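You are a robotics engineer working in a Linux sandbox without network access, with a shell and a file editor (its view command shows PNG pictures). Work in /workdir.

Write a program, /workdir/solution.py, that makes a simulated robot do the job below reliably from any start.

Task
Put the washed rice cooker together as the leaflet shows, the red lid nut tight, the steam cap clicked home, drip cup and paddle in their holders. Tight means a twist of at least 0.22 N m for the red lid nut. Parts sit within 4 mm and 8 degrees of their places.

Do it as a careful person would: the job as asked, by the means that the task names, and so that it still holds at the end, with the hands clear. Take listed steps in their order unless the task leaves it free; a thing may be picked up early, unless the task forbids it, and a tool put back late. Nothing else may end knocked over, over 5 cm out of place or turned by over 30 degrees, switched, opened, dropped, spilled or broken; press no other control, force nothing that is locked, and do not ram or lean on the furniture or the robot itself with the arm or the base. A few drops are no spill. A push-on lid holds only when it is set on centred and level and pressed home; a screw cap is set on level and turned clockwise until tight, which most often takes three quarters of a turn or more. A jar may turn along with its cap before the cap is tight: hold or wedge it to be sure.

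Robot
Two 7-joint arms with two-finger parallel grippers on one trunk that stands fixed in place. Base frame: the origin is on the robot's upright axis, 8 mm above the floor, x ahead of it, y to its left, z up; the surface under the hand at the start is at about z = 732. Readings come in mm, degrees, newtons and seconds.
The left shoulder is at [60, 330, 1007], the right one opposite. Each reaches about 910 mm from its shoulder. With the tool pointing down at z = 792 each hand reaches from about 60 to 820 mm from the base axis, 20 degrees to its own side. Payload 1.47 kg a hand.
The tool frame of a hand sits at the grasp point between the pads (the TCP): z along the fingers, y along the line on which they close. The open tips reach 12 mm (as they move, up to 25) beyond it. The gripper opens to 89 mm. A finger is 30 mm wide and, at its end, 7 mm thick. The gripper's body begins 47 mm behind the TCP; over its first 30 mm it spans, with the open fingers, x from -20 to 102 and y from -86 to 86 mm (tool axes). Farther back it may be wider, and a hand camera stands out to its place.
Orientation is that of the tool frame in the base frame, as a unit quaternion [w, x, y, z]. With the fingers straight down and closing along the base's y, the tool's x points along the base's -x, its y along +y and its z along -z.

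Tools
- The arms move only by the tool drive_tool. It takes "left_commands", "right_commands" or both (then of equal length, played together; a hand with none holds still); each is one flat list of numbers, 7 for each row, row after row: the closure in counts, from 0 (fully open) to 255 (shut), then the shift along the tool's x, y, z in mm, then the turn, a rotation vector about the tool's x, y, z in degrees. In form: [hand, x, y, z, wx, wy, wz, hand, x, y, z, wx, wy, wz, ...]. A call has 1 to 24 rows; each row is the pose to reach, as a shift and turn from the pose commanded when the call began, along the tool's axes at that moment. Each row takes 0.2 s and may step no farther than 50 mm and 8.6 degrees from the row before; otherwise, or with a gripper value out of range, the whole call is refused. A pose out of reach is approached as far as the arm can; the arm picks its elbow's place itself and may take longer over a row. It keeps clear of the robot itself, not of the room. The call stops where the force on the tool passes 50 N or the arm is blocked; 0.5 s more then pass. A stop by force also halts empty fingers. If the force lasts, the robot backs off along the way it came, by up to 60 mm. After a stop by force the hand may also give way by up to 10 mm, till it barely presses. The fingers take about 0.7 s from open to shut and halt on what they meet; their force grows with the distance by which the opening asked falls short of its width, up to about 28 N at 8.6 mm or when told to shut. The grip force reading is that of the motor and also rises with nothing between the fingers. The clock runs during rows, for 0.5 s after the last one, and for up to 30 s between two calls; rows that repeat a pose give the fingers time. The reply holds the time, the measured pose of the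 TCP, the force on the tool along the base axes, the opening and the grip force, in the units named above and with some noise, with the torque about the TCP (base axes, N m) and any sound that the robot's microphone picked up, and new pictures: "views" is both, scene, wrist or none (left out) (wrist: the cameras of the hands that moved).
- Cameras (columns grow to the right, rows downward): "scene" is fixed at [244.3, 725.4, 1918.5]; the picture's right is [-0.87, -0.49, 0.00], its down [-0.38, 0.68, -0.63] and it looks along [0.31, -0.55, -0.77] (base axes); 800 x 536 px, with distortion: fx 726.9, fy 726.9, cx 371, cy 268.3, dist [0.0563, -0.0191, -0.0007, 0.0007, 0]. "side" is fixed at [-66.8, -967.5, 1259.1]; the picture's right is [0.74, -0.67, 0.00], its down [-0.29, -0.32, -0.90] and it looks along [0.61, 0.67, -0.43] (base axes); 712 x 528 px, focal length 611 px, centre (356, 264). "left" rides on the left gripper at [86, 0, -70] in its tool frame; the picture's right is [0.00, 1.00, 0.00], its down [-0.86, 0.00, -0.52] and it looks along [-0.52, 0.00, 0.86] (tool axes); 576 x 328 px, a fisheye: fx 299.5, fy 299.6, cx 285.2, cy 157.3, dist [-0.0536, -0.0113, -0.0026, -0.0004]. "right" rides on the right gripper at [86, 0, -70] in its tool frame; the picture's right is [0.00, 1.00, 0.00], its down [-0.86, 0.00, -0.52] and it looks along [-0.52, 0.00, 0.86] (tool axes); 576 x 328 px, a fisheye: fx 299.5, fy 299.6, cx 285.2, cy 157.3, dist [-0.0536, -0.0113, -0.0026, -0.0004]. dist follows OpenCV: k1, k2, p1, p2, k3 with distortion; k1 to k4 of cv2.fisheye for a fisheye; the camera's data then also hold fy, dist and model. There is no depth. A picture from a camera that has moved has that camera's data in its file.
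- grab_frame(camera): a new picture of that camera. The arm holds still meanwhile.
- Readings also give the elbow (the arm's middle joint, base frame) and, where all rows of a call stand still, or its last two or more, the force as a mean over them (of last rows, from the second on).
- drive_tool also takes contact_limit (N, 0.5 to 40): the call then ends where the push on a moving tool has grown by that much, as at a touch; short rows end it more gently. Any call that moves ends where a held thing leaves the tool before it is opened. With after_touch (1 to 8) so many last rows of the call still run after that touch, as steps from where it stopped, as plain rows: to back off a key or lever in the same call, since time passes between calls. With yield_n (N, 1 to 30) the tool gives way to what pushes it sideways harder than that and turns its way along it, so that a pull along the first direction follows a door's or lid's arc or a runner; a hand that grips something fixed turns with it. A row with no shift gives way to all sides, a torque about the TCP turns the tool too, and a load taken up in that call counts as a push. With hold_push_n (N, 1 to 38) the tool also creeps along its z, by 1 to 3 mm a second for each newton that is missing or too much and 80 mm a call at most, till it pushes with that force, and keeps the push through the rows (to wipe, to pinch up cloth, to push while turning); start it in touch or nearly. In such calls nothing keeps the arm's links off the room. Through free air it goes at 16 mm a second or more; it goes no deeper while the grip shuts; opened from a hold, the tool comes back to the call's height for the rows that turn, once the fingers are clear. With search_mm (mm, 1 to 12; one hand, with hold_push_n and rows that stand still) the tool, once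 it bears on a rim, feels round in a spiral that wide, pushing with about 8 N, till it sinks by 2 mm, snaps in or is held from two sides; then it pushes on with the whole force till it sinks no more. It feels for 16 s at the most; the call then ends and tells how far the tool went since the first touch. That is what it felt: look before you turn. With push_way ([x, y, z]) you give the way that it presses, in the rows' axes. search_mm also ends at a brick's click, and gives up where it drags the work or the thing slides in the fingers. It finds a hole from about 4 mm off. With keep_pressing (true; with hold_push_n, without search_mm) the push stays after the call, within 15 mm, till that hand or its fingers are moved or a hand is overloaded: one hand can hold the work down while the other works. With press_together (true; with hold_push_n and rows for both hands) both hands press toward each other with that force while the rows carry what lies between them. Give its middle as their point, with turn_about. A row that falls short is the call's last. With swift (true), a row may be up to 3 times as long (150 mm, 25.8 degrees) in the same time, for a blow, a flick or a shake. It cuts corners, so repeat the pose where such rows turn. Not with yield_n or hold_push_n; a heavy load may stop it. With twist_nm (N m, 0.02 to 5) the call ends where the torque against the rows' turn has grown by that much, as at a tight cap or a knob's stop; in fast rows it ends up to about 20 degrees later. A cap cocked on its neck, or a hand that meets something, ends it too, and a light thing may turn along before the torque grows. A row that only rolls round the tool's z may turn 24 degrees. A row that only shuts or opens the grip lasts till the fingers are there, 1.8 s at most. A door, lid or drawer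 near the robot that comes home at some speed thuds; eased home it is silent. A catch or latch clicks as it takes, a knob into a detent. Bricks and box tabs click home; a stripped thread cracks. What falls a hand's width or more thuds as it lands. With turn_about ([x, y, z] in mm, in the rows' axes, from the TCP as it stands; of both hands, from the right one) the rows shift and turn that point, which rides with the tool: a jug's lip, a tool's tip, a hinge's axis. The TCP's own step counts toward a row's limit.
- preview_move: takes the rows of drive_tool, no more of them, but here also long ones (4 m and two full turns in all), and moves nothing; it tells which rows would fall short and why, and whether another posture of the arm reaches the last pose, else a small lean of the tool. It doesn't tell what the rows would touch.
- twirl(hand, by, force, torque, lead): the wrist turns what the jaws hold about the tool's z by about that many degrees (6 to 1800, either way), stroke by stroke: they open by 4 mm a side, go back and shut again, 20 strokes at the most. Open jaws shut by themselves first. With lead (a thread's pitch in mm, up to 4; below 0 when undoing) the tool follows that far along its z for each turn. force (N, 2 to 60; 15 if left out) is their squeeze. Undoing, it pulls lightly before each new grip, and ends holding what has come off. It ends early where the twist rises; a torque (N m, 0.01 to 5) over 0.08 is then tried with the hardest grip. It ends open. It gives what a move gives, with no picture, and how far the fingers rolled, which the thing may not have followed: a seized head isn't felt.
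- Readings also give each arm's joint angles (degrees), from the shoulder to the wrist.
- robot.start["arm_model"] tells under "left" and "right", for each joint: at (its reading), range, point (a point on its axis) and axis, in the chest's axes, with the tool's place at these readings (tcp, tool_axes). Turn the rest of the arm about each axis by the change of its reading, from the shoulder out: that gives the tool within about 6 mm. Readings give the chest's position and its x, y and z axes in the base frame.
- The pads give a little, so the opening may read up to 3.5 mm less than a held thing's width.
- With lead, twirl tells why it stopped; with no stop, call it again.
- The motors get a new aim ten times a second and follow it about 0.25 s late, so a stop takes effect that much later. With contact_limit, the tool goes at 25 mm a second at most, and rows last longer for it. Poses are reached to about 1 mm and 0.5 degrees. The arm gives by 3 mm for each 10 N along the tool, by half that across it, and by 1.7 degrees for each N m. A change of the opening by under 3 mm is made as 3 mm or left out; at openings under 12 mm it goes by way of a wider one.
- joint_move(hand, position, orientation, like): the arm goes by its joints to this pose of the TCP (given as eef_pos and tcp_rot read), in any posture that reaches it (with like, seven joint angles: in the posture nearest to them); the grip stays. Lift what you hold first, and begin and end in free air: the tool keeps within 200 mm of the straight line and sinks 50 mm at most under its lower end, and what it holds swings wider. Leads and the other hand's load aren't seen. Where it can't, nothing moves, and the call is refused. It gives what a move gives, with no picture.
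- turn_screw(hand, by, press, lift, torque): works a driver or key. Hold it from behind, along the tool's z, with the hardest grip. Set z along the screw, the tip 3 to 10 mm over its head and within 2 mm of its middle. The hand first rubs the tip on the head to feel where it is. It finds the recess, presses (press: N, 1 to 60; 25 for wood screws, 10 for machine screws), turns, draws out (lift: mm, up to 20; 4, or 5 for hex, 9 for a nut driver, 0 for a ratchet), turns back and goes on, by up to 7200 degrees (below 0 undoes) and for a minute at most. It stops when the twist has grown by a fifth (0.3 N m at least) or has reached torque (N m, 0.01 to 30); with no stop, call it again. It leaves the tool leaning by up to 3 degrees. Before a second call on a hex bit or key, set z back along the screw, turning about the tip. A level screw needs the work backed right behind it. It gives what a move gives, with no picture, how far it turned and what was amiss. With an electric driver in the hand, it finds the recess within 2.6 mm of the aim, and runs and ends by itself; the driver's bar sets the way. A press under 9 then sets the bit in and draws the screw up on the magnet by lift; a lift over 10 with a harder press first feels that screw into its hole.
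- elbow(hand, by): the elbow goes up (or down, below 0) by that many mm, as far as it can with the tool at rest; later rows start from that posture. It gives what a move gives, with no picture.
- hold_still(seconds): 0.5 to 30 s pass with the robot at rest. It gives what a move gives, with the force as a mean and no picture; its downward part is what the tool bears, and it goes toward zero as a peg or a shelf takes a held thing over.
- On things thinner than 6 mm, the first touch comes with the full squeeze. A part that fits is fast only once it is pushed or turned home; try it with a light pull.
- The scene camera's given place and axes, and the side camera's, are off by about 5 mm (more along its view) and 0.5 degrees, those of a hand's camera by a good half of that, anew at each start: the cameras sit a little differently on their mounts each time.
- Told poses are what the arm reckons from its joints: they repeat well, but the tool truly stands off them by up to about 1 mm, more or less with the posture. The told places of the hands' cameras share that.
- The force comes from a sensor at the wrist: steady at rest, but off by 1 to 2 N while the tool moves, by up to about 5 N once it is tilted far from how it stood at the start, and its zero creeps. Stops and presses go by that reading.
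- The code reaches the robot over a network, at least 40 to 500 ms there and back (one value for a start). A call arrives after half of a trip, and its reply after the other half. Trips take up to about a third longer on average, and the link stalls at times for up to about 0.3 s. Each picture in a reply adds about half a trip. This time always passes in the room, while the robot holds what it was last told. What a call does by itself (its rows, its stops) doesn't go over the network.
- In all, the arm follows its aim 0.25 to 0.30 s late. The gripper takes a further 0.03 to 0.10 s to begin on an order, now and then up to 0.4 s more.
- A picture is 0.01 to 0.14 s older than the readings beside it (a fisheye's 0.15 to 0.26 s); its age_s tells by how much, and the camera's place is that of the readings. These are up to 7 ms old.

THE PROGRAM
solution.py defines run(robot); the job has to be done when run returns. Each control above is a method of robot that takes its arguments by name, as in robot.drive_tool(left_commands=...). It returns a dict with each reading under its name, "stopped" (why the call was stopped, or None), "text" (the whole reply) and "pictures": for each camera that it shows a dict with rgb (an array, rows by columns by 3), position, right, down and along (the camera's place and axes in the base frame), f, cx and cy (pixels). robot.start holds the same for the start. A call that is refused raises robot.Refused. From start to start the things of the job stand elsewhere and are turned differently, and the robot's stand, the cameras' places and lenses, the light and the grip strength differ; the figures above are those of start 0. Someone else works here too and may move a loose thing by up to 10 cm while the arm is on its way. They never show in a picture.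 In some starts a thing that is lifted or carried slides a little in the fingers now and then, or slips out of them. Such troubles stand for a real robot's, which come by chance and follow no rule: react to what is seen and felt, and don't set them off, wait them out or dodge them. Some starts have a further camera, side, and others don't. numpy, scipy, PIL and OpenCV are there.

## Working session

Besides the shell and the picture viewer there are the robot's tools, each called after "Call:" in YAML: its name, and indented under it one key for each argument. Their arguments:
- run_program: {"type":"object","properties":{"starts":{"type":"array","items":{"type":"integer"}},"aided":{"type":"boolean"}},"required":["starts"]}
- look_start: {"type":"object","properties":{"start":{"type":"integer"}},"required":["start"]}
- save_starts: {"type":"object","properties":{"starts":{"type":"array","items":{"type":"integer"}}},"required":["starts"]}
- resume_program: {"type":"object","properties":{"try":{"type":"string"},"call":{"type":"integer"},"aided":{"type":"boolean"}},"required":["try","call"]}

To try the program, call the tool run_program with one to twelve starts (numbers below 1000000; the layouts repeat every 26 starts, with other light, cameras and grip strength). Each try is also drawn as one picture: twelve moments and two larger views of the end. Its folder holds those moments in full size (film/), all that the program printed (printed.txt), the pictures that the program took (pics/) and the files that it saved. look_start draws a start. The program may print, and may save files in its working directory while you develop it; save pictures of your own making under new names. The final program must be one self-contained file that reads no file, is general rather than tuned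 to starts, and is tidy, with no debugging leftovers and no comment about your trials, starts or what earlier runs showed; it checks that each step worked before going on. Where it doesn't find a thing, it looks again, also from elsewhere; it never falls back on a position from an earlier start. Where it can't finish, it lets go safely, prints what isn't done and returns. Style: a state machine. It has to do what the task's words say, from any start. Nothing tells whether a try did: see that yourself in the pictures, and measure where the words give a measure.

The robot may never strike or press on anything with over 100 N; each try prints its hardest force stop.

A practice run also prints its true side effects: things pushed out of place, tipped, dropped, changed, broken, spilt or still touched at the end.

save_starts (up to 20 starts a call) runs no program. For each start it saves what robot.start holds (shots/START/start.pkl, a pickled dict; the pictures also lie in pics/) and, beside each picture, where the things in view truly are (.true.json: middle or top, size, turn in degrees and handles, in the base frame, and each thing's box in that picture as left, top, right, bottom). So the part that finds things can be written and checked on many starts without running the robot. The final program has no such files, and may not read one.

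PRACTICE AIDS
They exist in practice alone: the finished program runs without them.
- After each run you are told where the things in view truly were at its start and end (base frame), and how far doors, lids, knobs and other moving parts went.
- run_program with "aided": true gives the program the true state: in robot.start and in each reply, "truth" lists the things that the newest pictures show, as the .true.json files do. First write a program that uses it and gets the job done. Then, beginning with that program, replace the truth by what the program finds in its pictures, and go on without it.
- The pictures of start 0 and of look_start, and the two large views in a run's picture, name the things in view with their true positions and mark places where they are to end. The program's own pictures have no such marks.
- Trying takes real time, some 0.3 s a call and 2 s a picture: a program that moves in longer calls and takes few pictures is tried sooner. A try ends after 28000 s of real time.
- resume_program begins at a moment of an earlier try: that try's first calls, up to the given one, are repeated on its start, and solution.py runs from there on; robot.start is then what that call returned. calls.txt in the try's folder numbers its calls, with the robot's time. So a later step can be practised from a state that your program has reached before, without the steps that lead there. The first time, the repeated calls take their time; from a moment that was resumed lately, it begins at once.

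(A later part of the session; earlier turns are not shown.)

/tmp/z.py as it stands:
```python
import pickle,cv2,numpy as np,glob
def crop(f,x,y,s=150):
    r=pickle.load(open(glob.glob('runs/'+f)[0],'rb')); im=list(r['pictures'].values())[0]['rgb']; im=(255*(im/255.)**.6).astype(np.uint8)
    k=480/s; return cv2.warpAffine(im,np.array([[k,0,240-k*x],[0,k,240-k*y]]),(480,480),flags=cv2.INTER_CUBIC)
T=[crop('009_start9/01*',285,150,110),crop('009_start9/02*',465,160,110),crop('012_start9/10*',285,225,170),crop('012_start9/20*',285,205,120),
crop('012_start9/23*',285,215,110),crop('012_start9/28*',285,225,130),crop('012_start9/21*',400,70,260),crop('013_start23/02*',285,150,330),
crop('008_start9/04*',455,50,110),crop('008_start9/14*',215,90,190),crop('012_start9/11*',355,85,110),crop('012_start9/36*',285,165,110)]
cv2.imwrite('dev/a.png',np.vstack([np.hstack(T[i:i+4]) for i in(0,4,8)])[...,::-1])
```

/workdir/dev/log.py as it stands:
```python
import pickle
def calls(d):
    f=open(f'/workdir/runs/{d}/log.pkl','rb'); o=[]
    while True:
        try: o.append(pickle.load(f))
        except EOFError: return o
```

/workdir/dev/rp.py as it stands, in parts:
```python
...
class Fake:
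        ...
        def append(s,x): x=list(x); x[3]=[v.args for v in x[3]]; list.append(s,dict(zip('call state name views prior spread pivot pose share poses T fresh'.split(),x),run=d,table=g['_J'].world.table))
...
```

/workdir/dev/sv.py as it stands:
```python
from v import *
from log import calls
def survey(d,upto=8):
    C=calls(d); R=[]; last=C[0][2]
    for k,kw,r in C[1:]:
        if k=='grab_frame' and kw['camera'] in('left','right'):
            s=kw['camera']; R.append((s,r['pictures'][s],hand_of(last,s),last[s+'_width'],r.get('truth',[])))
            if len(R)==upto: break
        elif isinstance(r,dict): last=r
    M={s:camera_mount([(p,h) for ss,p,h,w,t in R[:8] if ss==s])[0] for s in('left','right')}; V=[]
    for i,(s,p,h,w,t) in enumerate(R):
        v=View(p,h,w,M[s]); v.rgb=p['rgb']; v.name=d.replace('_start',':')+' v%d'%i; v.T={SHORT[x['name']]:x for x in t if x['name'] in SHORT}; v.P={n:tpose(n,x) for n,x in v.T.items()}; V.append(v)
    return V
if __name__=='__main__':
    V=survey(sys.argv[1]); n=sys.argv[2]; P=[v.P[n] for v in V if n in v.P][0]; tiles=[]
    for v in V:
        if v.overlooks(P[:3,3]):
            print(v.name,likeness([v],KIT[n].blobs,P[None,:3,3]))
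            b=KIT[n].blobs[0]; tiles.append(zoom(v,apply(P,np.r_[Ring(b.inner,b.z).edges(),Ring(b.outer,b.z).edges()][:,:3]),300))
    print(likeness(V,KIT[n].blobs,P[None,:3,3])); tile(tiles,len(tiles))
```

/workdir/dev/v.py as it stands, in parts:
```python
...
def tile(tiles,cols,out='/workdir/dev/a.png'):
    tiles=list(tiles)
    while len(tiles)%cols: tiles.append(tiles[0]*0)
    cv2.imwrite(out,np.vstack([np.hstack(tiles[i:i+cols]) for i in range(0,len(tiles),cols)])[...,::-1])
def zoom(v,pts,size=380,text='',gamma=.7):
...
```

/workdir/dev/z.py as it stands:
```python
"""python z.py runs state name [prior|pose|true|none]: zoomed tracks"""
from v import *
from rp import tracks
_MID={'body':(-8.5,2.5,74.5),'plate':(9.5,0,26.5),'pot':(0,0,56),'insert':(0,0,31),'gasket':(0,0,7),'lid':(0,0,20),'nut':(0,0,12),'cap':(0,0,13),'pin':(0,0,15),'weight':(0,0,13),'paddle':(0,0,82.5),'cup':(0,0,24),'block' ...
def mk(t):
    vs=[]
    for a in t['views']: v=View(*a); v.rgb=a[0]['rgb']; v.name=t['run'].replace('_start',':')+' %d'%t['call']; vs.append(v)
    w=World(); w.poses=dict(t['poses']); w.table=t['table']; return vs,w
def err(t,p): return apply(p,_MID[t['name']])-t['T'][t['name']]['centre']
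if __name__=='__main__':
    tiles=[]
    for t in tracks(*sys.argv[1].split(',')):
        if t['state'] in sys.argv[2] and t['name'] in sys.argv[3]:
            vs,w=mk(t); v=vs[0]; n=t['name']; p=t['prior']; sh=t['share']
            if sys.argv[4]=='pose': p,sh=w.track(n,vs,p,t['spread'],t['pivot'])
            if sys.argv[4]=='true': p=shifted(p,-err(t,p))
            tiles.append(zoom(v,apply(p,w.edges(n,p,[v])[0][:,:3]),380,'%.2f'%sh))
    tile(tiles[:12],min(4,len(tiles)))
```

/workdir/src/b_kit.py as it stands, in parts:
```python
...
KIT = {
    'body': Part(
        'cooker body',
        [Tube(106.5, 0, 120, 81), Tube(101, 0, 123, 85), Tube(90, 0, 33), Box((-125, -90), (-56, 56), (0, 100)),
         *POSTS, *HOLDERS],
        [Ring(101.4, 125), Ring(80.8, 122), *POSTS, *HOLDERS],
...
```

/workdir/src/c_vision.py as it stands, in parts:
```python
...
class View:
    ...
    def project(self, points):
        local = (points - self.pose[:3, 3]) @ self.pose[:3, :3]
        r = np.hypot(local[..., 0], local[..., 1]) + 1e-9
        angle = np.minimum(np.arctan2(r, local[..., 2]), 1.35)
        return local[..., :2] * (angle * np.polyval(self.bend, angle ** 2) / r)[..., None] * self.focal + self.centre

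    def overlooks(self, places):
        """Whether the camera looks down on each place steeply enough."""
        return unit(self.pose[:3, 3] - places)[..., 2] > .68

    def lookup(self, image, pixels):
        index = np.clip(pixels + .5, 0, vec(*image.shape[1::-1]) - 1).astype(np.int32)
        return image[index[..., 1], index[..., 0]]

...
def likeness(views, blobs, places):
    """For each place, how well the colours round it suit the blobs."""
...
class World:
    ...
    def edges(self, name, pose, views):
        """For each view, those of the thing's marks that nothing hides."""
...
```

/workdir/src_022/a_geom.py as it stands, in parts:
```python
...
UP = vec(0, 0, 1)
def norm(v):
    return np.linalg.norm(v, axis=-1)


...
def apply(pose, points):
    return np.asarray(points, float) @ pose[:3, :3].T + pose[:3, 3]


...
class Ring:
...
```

```bash
cd /workdir; sed -n 513,562p runs/022_start8/printed.txt | cut -c1-175; cd dev; python z.py 022_start8,022_start7,022_start6,022_start3 see_held pin,paddle pose
```

```text
   move left final w 14 lean 45 cost 2.0 [  5.  25.  -2. 151.   9. -41.   0.] [36. 41.  0. 85.  6.  9. -7.]
== approach ['pin'] call 417 t 724 cpu 25
      .418 l J [  5   9   0 157  14 -32  -4]  [539.8 336.8 854.2] F [1.  0.4 0. ] T-0.04 w 88.6 
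   track approach pin 0.87 d [ 1.  -0.3 -0. ] [0. 0. 0.] err [-0.2 -0.6 -0.6] yaw -0.0 tilt 0.0/0 | prior err [-1.2 -0.3 -0.5] yaw -0.0 tilt 0.0/0
== grasp ['pin'] call 420 t 728 cpu 25
      .421 l [175.  -0.  -0.  -0.  -0.   0.  -0.]  [540.4 336.6 855. ] F [ 0.5  0.2 -0.4] T-0.02 w 27.7 
      .422 l [175.   -8.6   0.4  34.9   0.   -0.   -0. ]  [558.8 338.6 824. ] F [0.9 0.1 0. ] T-0.01 w 27.7 
      .423 l [175.  -22.4  -0.   22.4  -0.    0.    0. ] {'contact_limit': 4} [558.7 338.8 792.8] F [ 0.9  0.2 -0.3] T-0.03 w 27.7 
      .424 l [255.   0.   0.   0.  -0.  -0.   0.]  [558.7 338.8 793. ] F [0.9 0.4 0. ] T-0.05 w 14.0 
== carry ['pin'] call 424 t 736 cpu 25
      .425 l [255.   35.4   0.  -35.4  -0.   -0.    0. ]  [558.5 338.8 842.8] F [ 0.3  0.  -0.7] T-0.02 w 14.0 
      .426 l [ 255.    70.7 -105.8  -52.8   16.6   -0.4    1.6]  [561.3 444.8 930. ] F [ 1.   0.1 -0.3] T0.03 w 14.0 
      .427 l [255.   30.5  87.1 -74.7 -16.4   0.4  -1.7]  [558.5 338.7 982.4] F [ 0.6  0.  -0.5] T-0.01 w 14.0 
      .428 l [255.  160.2 225.6  48.5 -19.6  14.9  15.5]  [ 728.5  129.4 1061. ] F [ 0.6 -0.1 -0.6] T-0.04 w 14.0 
      .429 l [255.  -52.3 256.4  90.1 -15.2 -14.8  11.1]  [ 723.3  -42.9 1022.2] F [ 0.3  0.3 -0.7] T-0.07 w 14.0 
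== align ['pin'] call 429 t 754 cpu 25
   track see_held pin 0.75 d [ 0.8 -0.  -0.3] [ 0.  -0.   0.1] err [-0.1 -0.5  0.3] yaw 0.0 tilt 7.9/8 | prior err [-0.3 -0.5 -0.5] yaw 0.0 tilt 8.0/8
   track see_cooker body 0.83 d [-1.1 -0.4 -0.1] [-0.  -0.   0.5] err [-0.7  0.2  1.5] yaw 0.9 tilt 0.0/0 | prior err [0.5 0.5 1.5] yaw 0.4 tilt 0.0/0
   track see_cooker lid 0.94 d [-0.2  0.3  0.2] [ 0.   0.  -0.8] err [-0.5 -0.2 -0.2] yaw -0.1 tilt 0.0/0 | prior err [-0.4 -0.5 -0.4] yaw 0.7 tilt 0.0/0
      .432 l [255.   -4.1   1.4   2.5   3.    0.   -3.1]  [ 722.6  -43.2 1017.5] F [ 0.5  0.  -0.8] T-0.05 w 14.0 
   track see_held pin 0.91 d [ 0.4  0.1 -0.7] [-0.1 -0.2 -0.1] err [-0.2  0.2  1.7] yaw 0.0 tilt 7.8/8 | prior err [0.2 0.1 1. ] yaw 0.0 tilt 8.0/8
   track see_cooker body 0.85 d [-0.1 -0.1 -0.1] [-0.   0.  -0.1] err [-0.8  0.1  1.3] yaw 0.8 tilt 0.0/0 | prior err [-0.7  0.2  1.5] yaw 0.9 tilt 0.0/0
   track see_cooker lid 0.97 d [-0.1  0.   0.4] [-0.   0.   0.1] err [-0.7 -0.2  0.1] yaw -0.2 tilt 0.0/0 | prior err [-0.6 -0.2 -0.3] yaw -0.2 tilt 0.0/0
      .435 l [255.   -0.3   0.6   0.5   3.    0.2  -2.8]  [ 721.3  -44.5 1017.8] F [ 0.5 -0.1 -0.6] T-0.04 w 14.0 
   track see_held pin 0.91 d [ 0.4  0.  -0.5] [-0.  -0.1 -0.1] err [-0.8  0.1  2.1] yaw -0.0 tilt 7.6/8 | prior err [-0.7  0.1  1.5] yaw -0.0 tilt 7.7/8
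   track see_cooker body 0.87 d [-0.2 -0.2 -0.1] [-0.  0.  0.] err [-1.  -0.   1.2] yaw 0.8 tilt 0.0/0 | prior err [-0.8  0.1  1.3] yaw 0.8 tilt 0.0/0
   track see_cooker lid 0.96 d [-0.   0.2  0.2] [ 0.  0. -0.] err [-0.9 -0.2  0.1] yaw -0.1 tilt 0.0/0 | prior err [-0.9 -0.4 -0.1] yaw -0.1 tilt 0.0/0
      .438 l [255.   -0.5   0.7   0.3   3.1   0.1  -3. ]  [ 721.5  -45.1 1016.2] F [ 0.7  0.2 -1.2] T-0.07 w 14.0 
== lower ['pin'] call 438 t 764 cpu 26
      .439 l [255.   -5.7   0.    5.6   0.   -0.    0. ]  [ 722.5  -45.9 1009.1] F [ 0.6  0.3 -0.5] T-0.07 w 14.0 
      .440 l [255.  -26.6  72.3  35.7  -0.9  -5.8   3.7]  [ 720.   -52.8 1004.5] F [ 0.8  0.9 -0.6] T-0.16 w 14.0 
      .441 l [255.  -12.6  50.6  27.1  -0.7  -4.2   2.7]  [ 720.   -53.6 1002.8] F [ 0.6  0.5 -0.8] T-0.10 w 14.0 
      .442 l [255.   -6.7  42.   23.1  -0.6  -3.4   2.2]  [ 719.8  -54.  1003.1] F [ 0.3  0.3 -0.8] T-0.07 w 14.0 
      .443 l [255.   -3.9  41.9  24.1  -0.7  -3.5   2.2]  [ 718.7  -54.9 1001.7] F [ 0.6  0.  -0.8] T-0.05 w 14.0 
      .444 l [255.   -0.4  41.   24.4  -0.4  -3.4   2.1]  [ 718.3  -55.4 1001.4] F [ 0.6  0.3 -0.6] T-0.07 w 14.0 
      .445 l [255.  -19.3   4.   42.7   0.    0.   -0. ] {'contact_limit': 3} [722.8 -58.2 987. ] F [ 0.1  0.6 -0.5] T-0.09 w 14.0 
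      .446 l [255.   -3.2   0.7   7.1   0.    0.   -0. ] {'contact_limit': 3} [724.8 -59.4 978.4] F [ 0.5  0.5 -0.8] T-0.10 w 14.0 
      .447 l [255.  -18.4   3.8  40.8   0.    0.   -0. ] {'contact_limit': 3} [724.8 -59.5 978.6] F [ 0.4  0.4 -0.7] T-0.08 w 14.0 
      .448 l [255.  -11.6   2.4  25.6   0.    0.   -0. ] {'contact_limit': 3} [729.2 -61.8 964.5] F [ 0.8  0.4 -0.7] T-0.10 w 14.0 
      .449 l [255.  -10.6   2.2  23.5   0.    0.   -0. ] {'contact_limit': 3} [731.8 -64.4 951.5] F [ 0.2  0.2 -0.6] T-0.05 w 14.0 
      .450 l [255.  -11.6   2.4  25.7   0.    0.   -0. ] {'contact_limit': 3} [734.3 -66.  940.4] F [ 0.5  0.3 -0.5] T-0.08 w 14.0 
      .451 l [255.   -1.9   0.4   4.3   0.    0.   -0. ] {'contact_limit': 3} [735.6 -66.  934.9] F [ 0.4  0.2 -0.7] T-0.06 w 14.0 
      .452 l [255.   -5.9   1.2  13.1   0.    0.   -0. ] {'contact_limit': 7} [737.3 -67.6 930.7] F [ 0.2  0.6 -0.8] T-0.10 w 14.0 
== release ['pin'] call 452 t 790 cpu 26
      .453 l [175.   0.   0.  -0.   0.   0.  -0.]  [737.3 -67.5 930.7] F [ 0.1  0.6 -0.9] T-0.09 w 28.1  heard: thud
      .454 l [175.   19.7  -4.1 -43.6   0.    0.   -0. ]  [718.1 -53.4 973.8] F [ 0.4  0.4 -0.7] T-0.07 w 28.1 
== check ['pin'] call 454 t 794 cpu 26
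   track see_cooker body 0.84 d [ 0.4  0.4 -0.4] [-0.   0.  -0.3] err [-0.6  0.4  0.7] yaw 0.5 tilt 0.0/0 | prior err [-1.  -0.   1.2] yaw 0.8 tilt 0.0/0
   track see_cooker pin 0.93 d [-0.4  2.3 -0.3] [-0. -0. -0.] err [-137.   -20.2  152.9] yaw -0.0 tilt 0.0/83 | prior err [-137.6  -22.4  153.1] yaw -0.0 tilt 0.0/83
== advance ['pin'] call 456 t 795 cpu 26
```

View /workdir/dev/a.png

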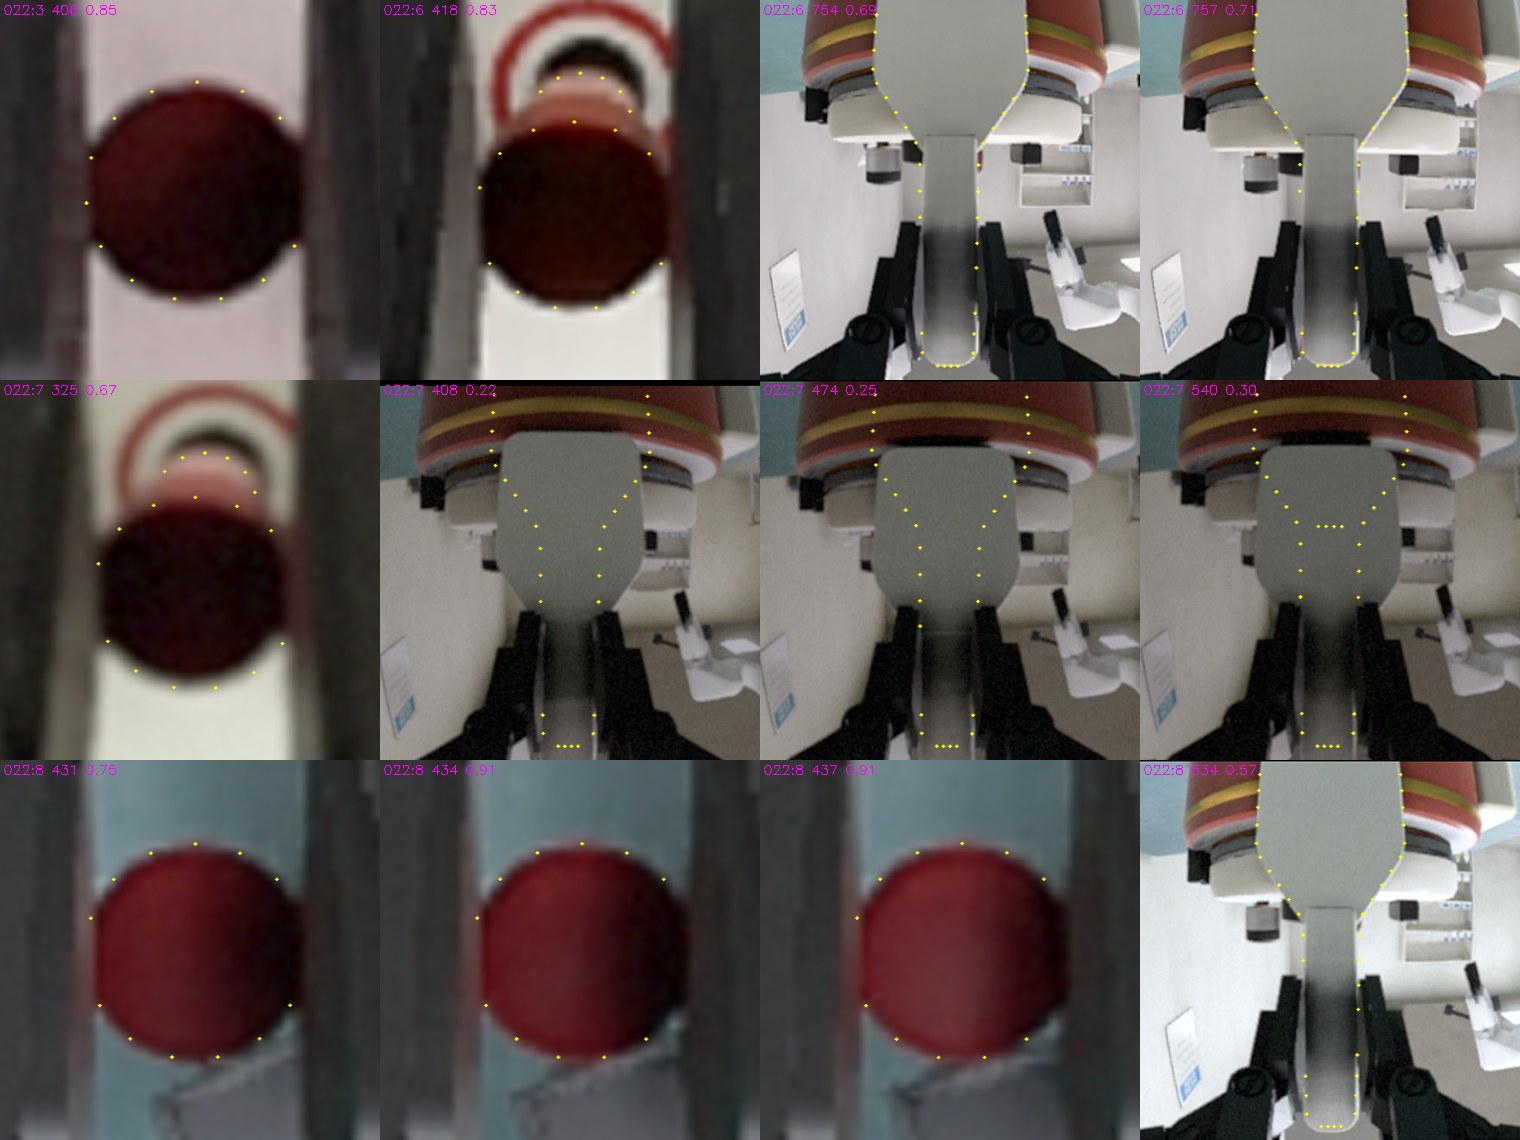

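```bash
cd /workdir/dev; python - <<'E'
from log import calls
import re,collections,glob
C=[x for x in calls('022_start8') if not isinstance(x[2],str)]
for i in (425,426,427,428,429,432,440,445,452):
    r=C[i][2]; print(i,r['left_joint angles'],r['left_elbow'],[l for l in r['text'].splitlines() if not re.match('(left_|right_|time|chest)',l)])
print(C[429][2].keys())
for d in sorted(glob.glob('/workdir/runs/022*')):
    C=[x for x in calls(d.split('/')[-1]) if not isinstance(x[2],str)]; k=collections.OrderedDict()
    for i,(kk,kw,r) in enumerate(C):
        if kk in('drive_tool','joint_move'):
            for l in r['text'].splitlines():
                if not re.match('(left_|right_|time|chest|left joints|right joints|stopped|heard)',l): k.setdefault(re.sub(r'[-\d.]+','#',l)[:150],[]).append(i)
    print(d[-7:],[(a,b[:6]) for a,b in k.items() if 'mean' not in a][:4])
E
```

```text
425 [4.7, 13.5, -0.5, 153.3, 13.4, -32.1, -4.3] [178.8, 320.8, 1280.2] ["left joints allow a turn about the tool's z of: [300.0, -280.0]"]
426 [25.1, 5.6, -19.0, 138.8, 77.9, -23.8, -68.0] [138.1, 311.8, 1294.0] ["left joints allow a turn about the tool's z of: [110.0, -240.0]"]
427 [27.0, -2.9, -16.8, 123.7, 140.7, -19.4, -131.4] [97.8, 327.0, 1301.8] ["left joints allow a turn about the tool's z of: [80.0, -320.0]"]
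428 [-7.8, 26.9, 41.5, 86.4, 115.7, -20.6, -127.8] [231.2, 317.9, 1250.1] ["left joints allow a turn about the tool's z of: [60.0, -350.0]"]
429 [15.7, 65.6, 74.6, 29.4, 104.5, -52.1, -165.8] [308.8, 207.8, 1114.9] ['left hand out of reach, approached as far as the arm can: row 11 (row 11: the arm is stretched; short by 22.0 mm and 2.0 degrees)', "left joints allow a turn about the tool's z of: [10.0, -340.0]"]
432 [13.9, 62.0, 66.8, 38.5, 105.3, -49.1, -153.3] [309.1, 219.2, 1125.9] ["left joints allow a turn about the tool's z of: [20.0, -350.0]"]
440 [24.8, 66.3, 62.3, 25.3, 100.4, -53.4, -146.6] [292.9, 171.0, 1102.0] ['left hand out of reach, approached as far as the arm can: row 1 (row 1: the arm is stretched; short by 9.0 mm and 1.0 degrees)', "left joints allow a turn about the tool's z of: [30.0, -320.0]"]
445 [23.7, 69.3, 71.4, 26.7, 90.4, -54.2, -145.0] [295.9, 171.8, 1095.0] ['left hand out of reach, approached as far as the arm can: row 9 (row 9: the arm is stretched; short by 4.0 mm and 0.0 degrees)', "left joints allow a turn about the tool's z of: [30.0, -320.0]"]
452 [23.7, 73.5, 66.6, 28.9, 89.6, -48.0, -139.9] [303.0, 170.9, 1070.1] ['left hand out of reach, approached as far as the arm can: row 5 (row 5: the arm is stretched; short by 3.0 mm and 0.0 degrees)', "left joints allow a turn about the tool's z of: [40.0, -320.0]"]
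dict_keys(['stopped', 'text', 'time', 'left_eef_pos', 'left_tcp_rot', 'left_contact_force', 'left_wrist_torque', 'left_width', 'left_grasp_force', 'left_joint angles', 'left_elbow', 'left hand out of reach, approached as far as the arm can', 'right_eef_pos', 'right_tcp_rot', 'right_contact_force', 'right_wrist_torque', 'right_width', 'right_grasp_force', 'right_joint angles', 'right_elbow', "left joints allow a turn about the tool's z of", 'chest position', 'chest axes', 'truth', 'pictures'])
_start0 []
_start1 [('stops so far: #', [303, 304, 305, 306, 307, 308]), ('left hand out of reach, approached as far as the arm can: row # (row #: the arm is stretched; short by # mm and # degrees)', [1361, 1369, 1370, 1371, 1372, 1373]), ('stops so far: #, the hardest at # N', [1396, 1397, 1398, 1399, 1400, 1401])]
start10 []
start11 []
start12 []
_start3 []
_start4 []
_start5 []
_start6 []
_start7 []
_start8 [('left hand out of reach, approached as far as the arm can: row # (row #: the arm is stretched; short by # mm and # degrees)', [429, 440, 441, 442, 443, 444])]
_start9 []
```

```bash
cd /workdir/dev; cat > cupv.py <<'E'
from sv import *
import glob
tiles=[]; D=[]
for d in sorted(glob.glob('/workdir/runs/022*'))+sorted(glob.glob('/workdir/runs/020*')):
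    d=d.split('/')[-1]; V=survey(d); P={}
    for v in V: P.update(v.P)
    D.append((d,[(v.rgb,) for v in V]))
    p=P['cup']; near=sorted([v for v in V if v.overlooks(p[:3,3]) and v.lookup(v.clear,v.project(p[:3,3]))],key=lambda v:norm(v.project(p[:3,3])-v.centre))
    if not near: print(d,'none'); continue
    v=near[0]; sp=Ring(1,0).edges()[:,:3]
    dif=v.lookup(v.log,v.project(p[:3,3]+7*sp+26*UP)).mean(0)-np.median(v.lookup(v.log,v.project(p[:3,3]+48*sp+26*UP)),0)
    print(d,len(near),likeness(V,KIT['cup'].blobs,p[None,:3,3]),dif)
    tiles.append(zoom(v,apply(p,Ring(48,26).edges()[::6,:3]),250))
tile(tiles,6)
E
python cupv.py
```

```text
022_start0 4 [0.9] [0.57 0.43 0.54]
022_start1 3 [1.] [0.45 0.26 0.37]
022_start10 2 [1.] [0.43 0.22 0.21]
022_start11 3 [1.] [0.68 0.45 0.51]
022_start12 3 [0.67] [0.44 0.31 0.41]
022_start3 1 [1.] [0.8  0.6  0.62]
022_start4 1 [1.] [0.82 0.62 0.62]
022_start5 3 [0.98] [0.74 0.56 0.67]
022_start6 3 [1.] [0.48 0.26 0.31]
022_start7 4 [0.94] [0.98 0.7  0.79]
022_start8 4 [1.] [0.82 0.7  0.72]
022_start9 2 [0.32] [ 0.  -0.1 -0.1]
020_start19 1 [1.] [0.58 0.34 0.52]
020_start2 3 [1.] [0.65 0.37 0.6 ]
020_start23 2 [0.97] [0.28 0.12 0.16]
020_start9 2 [0.3] [ 0.  -0.1 -0.1]
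```

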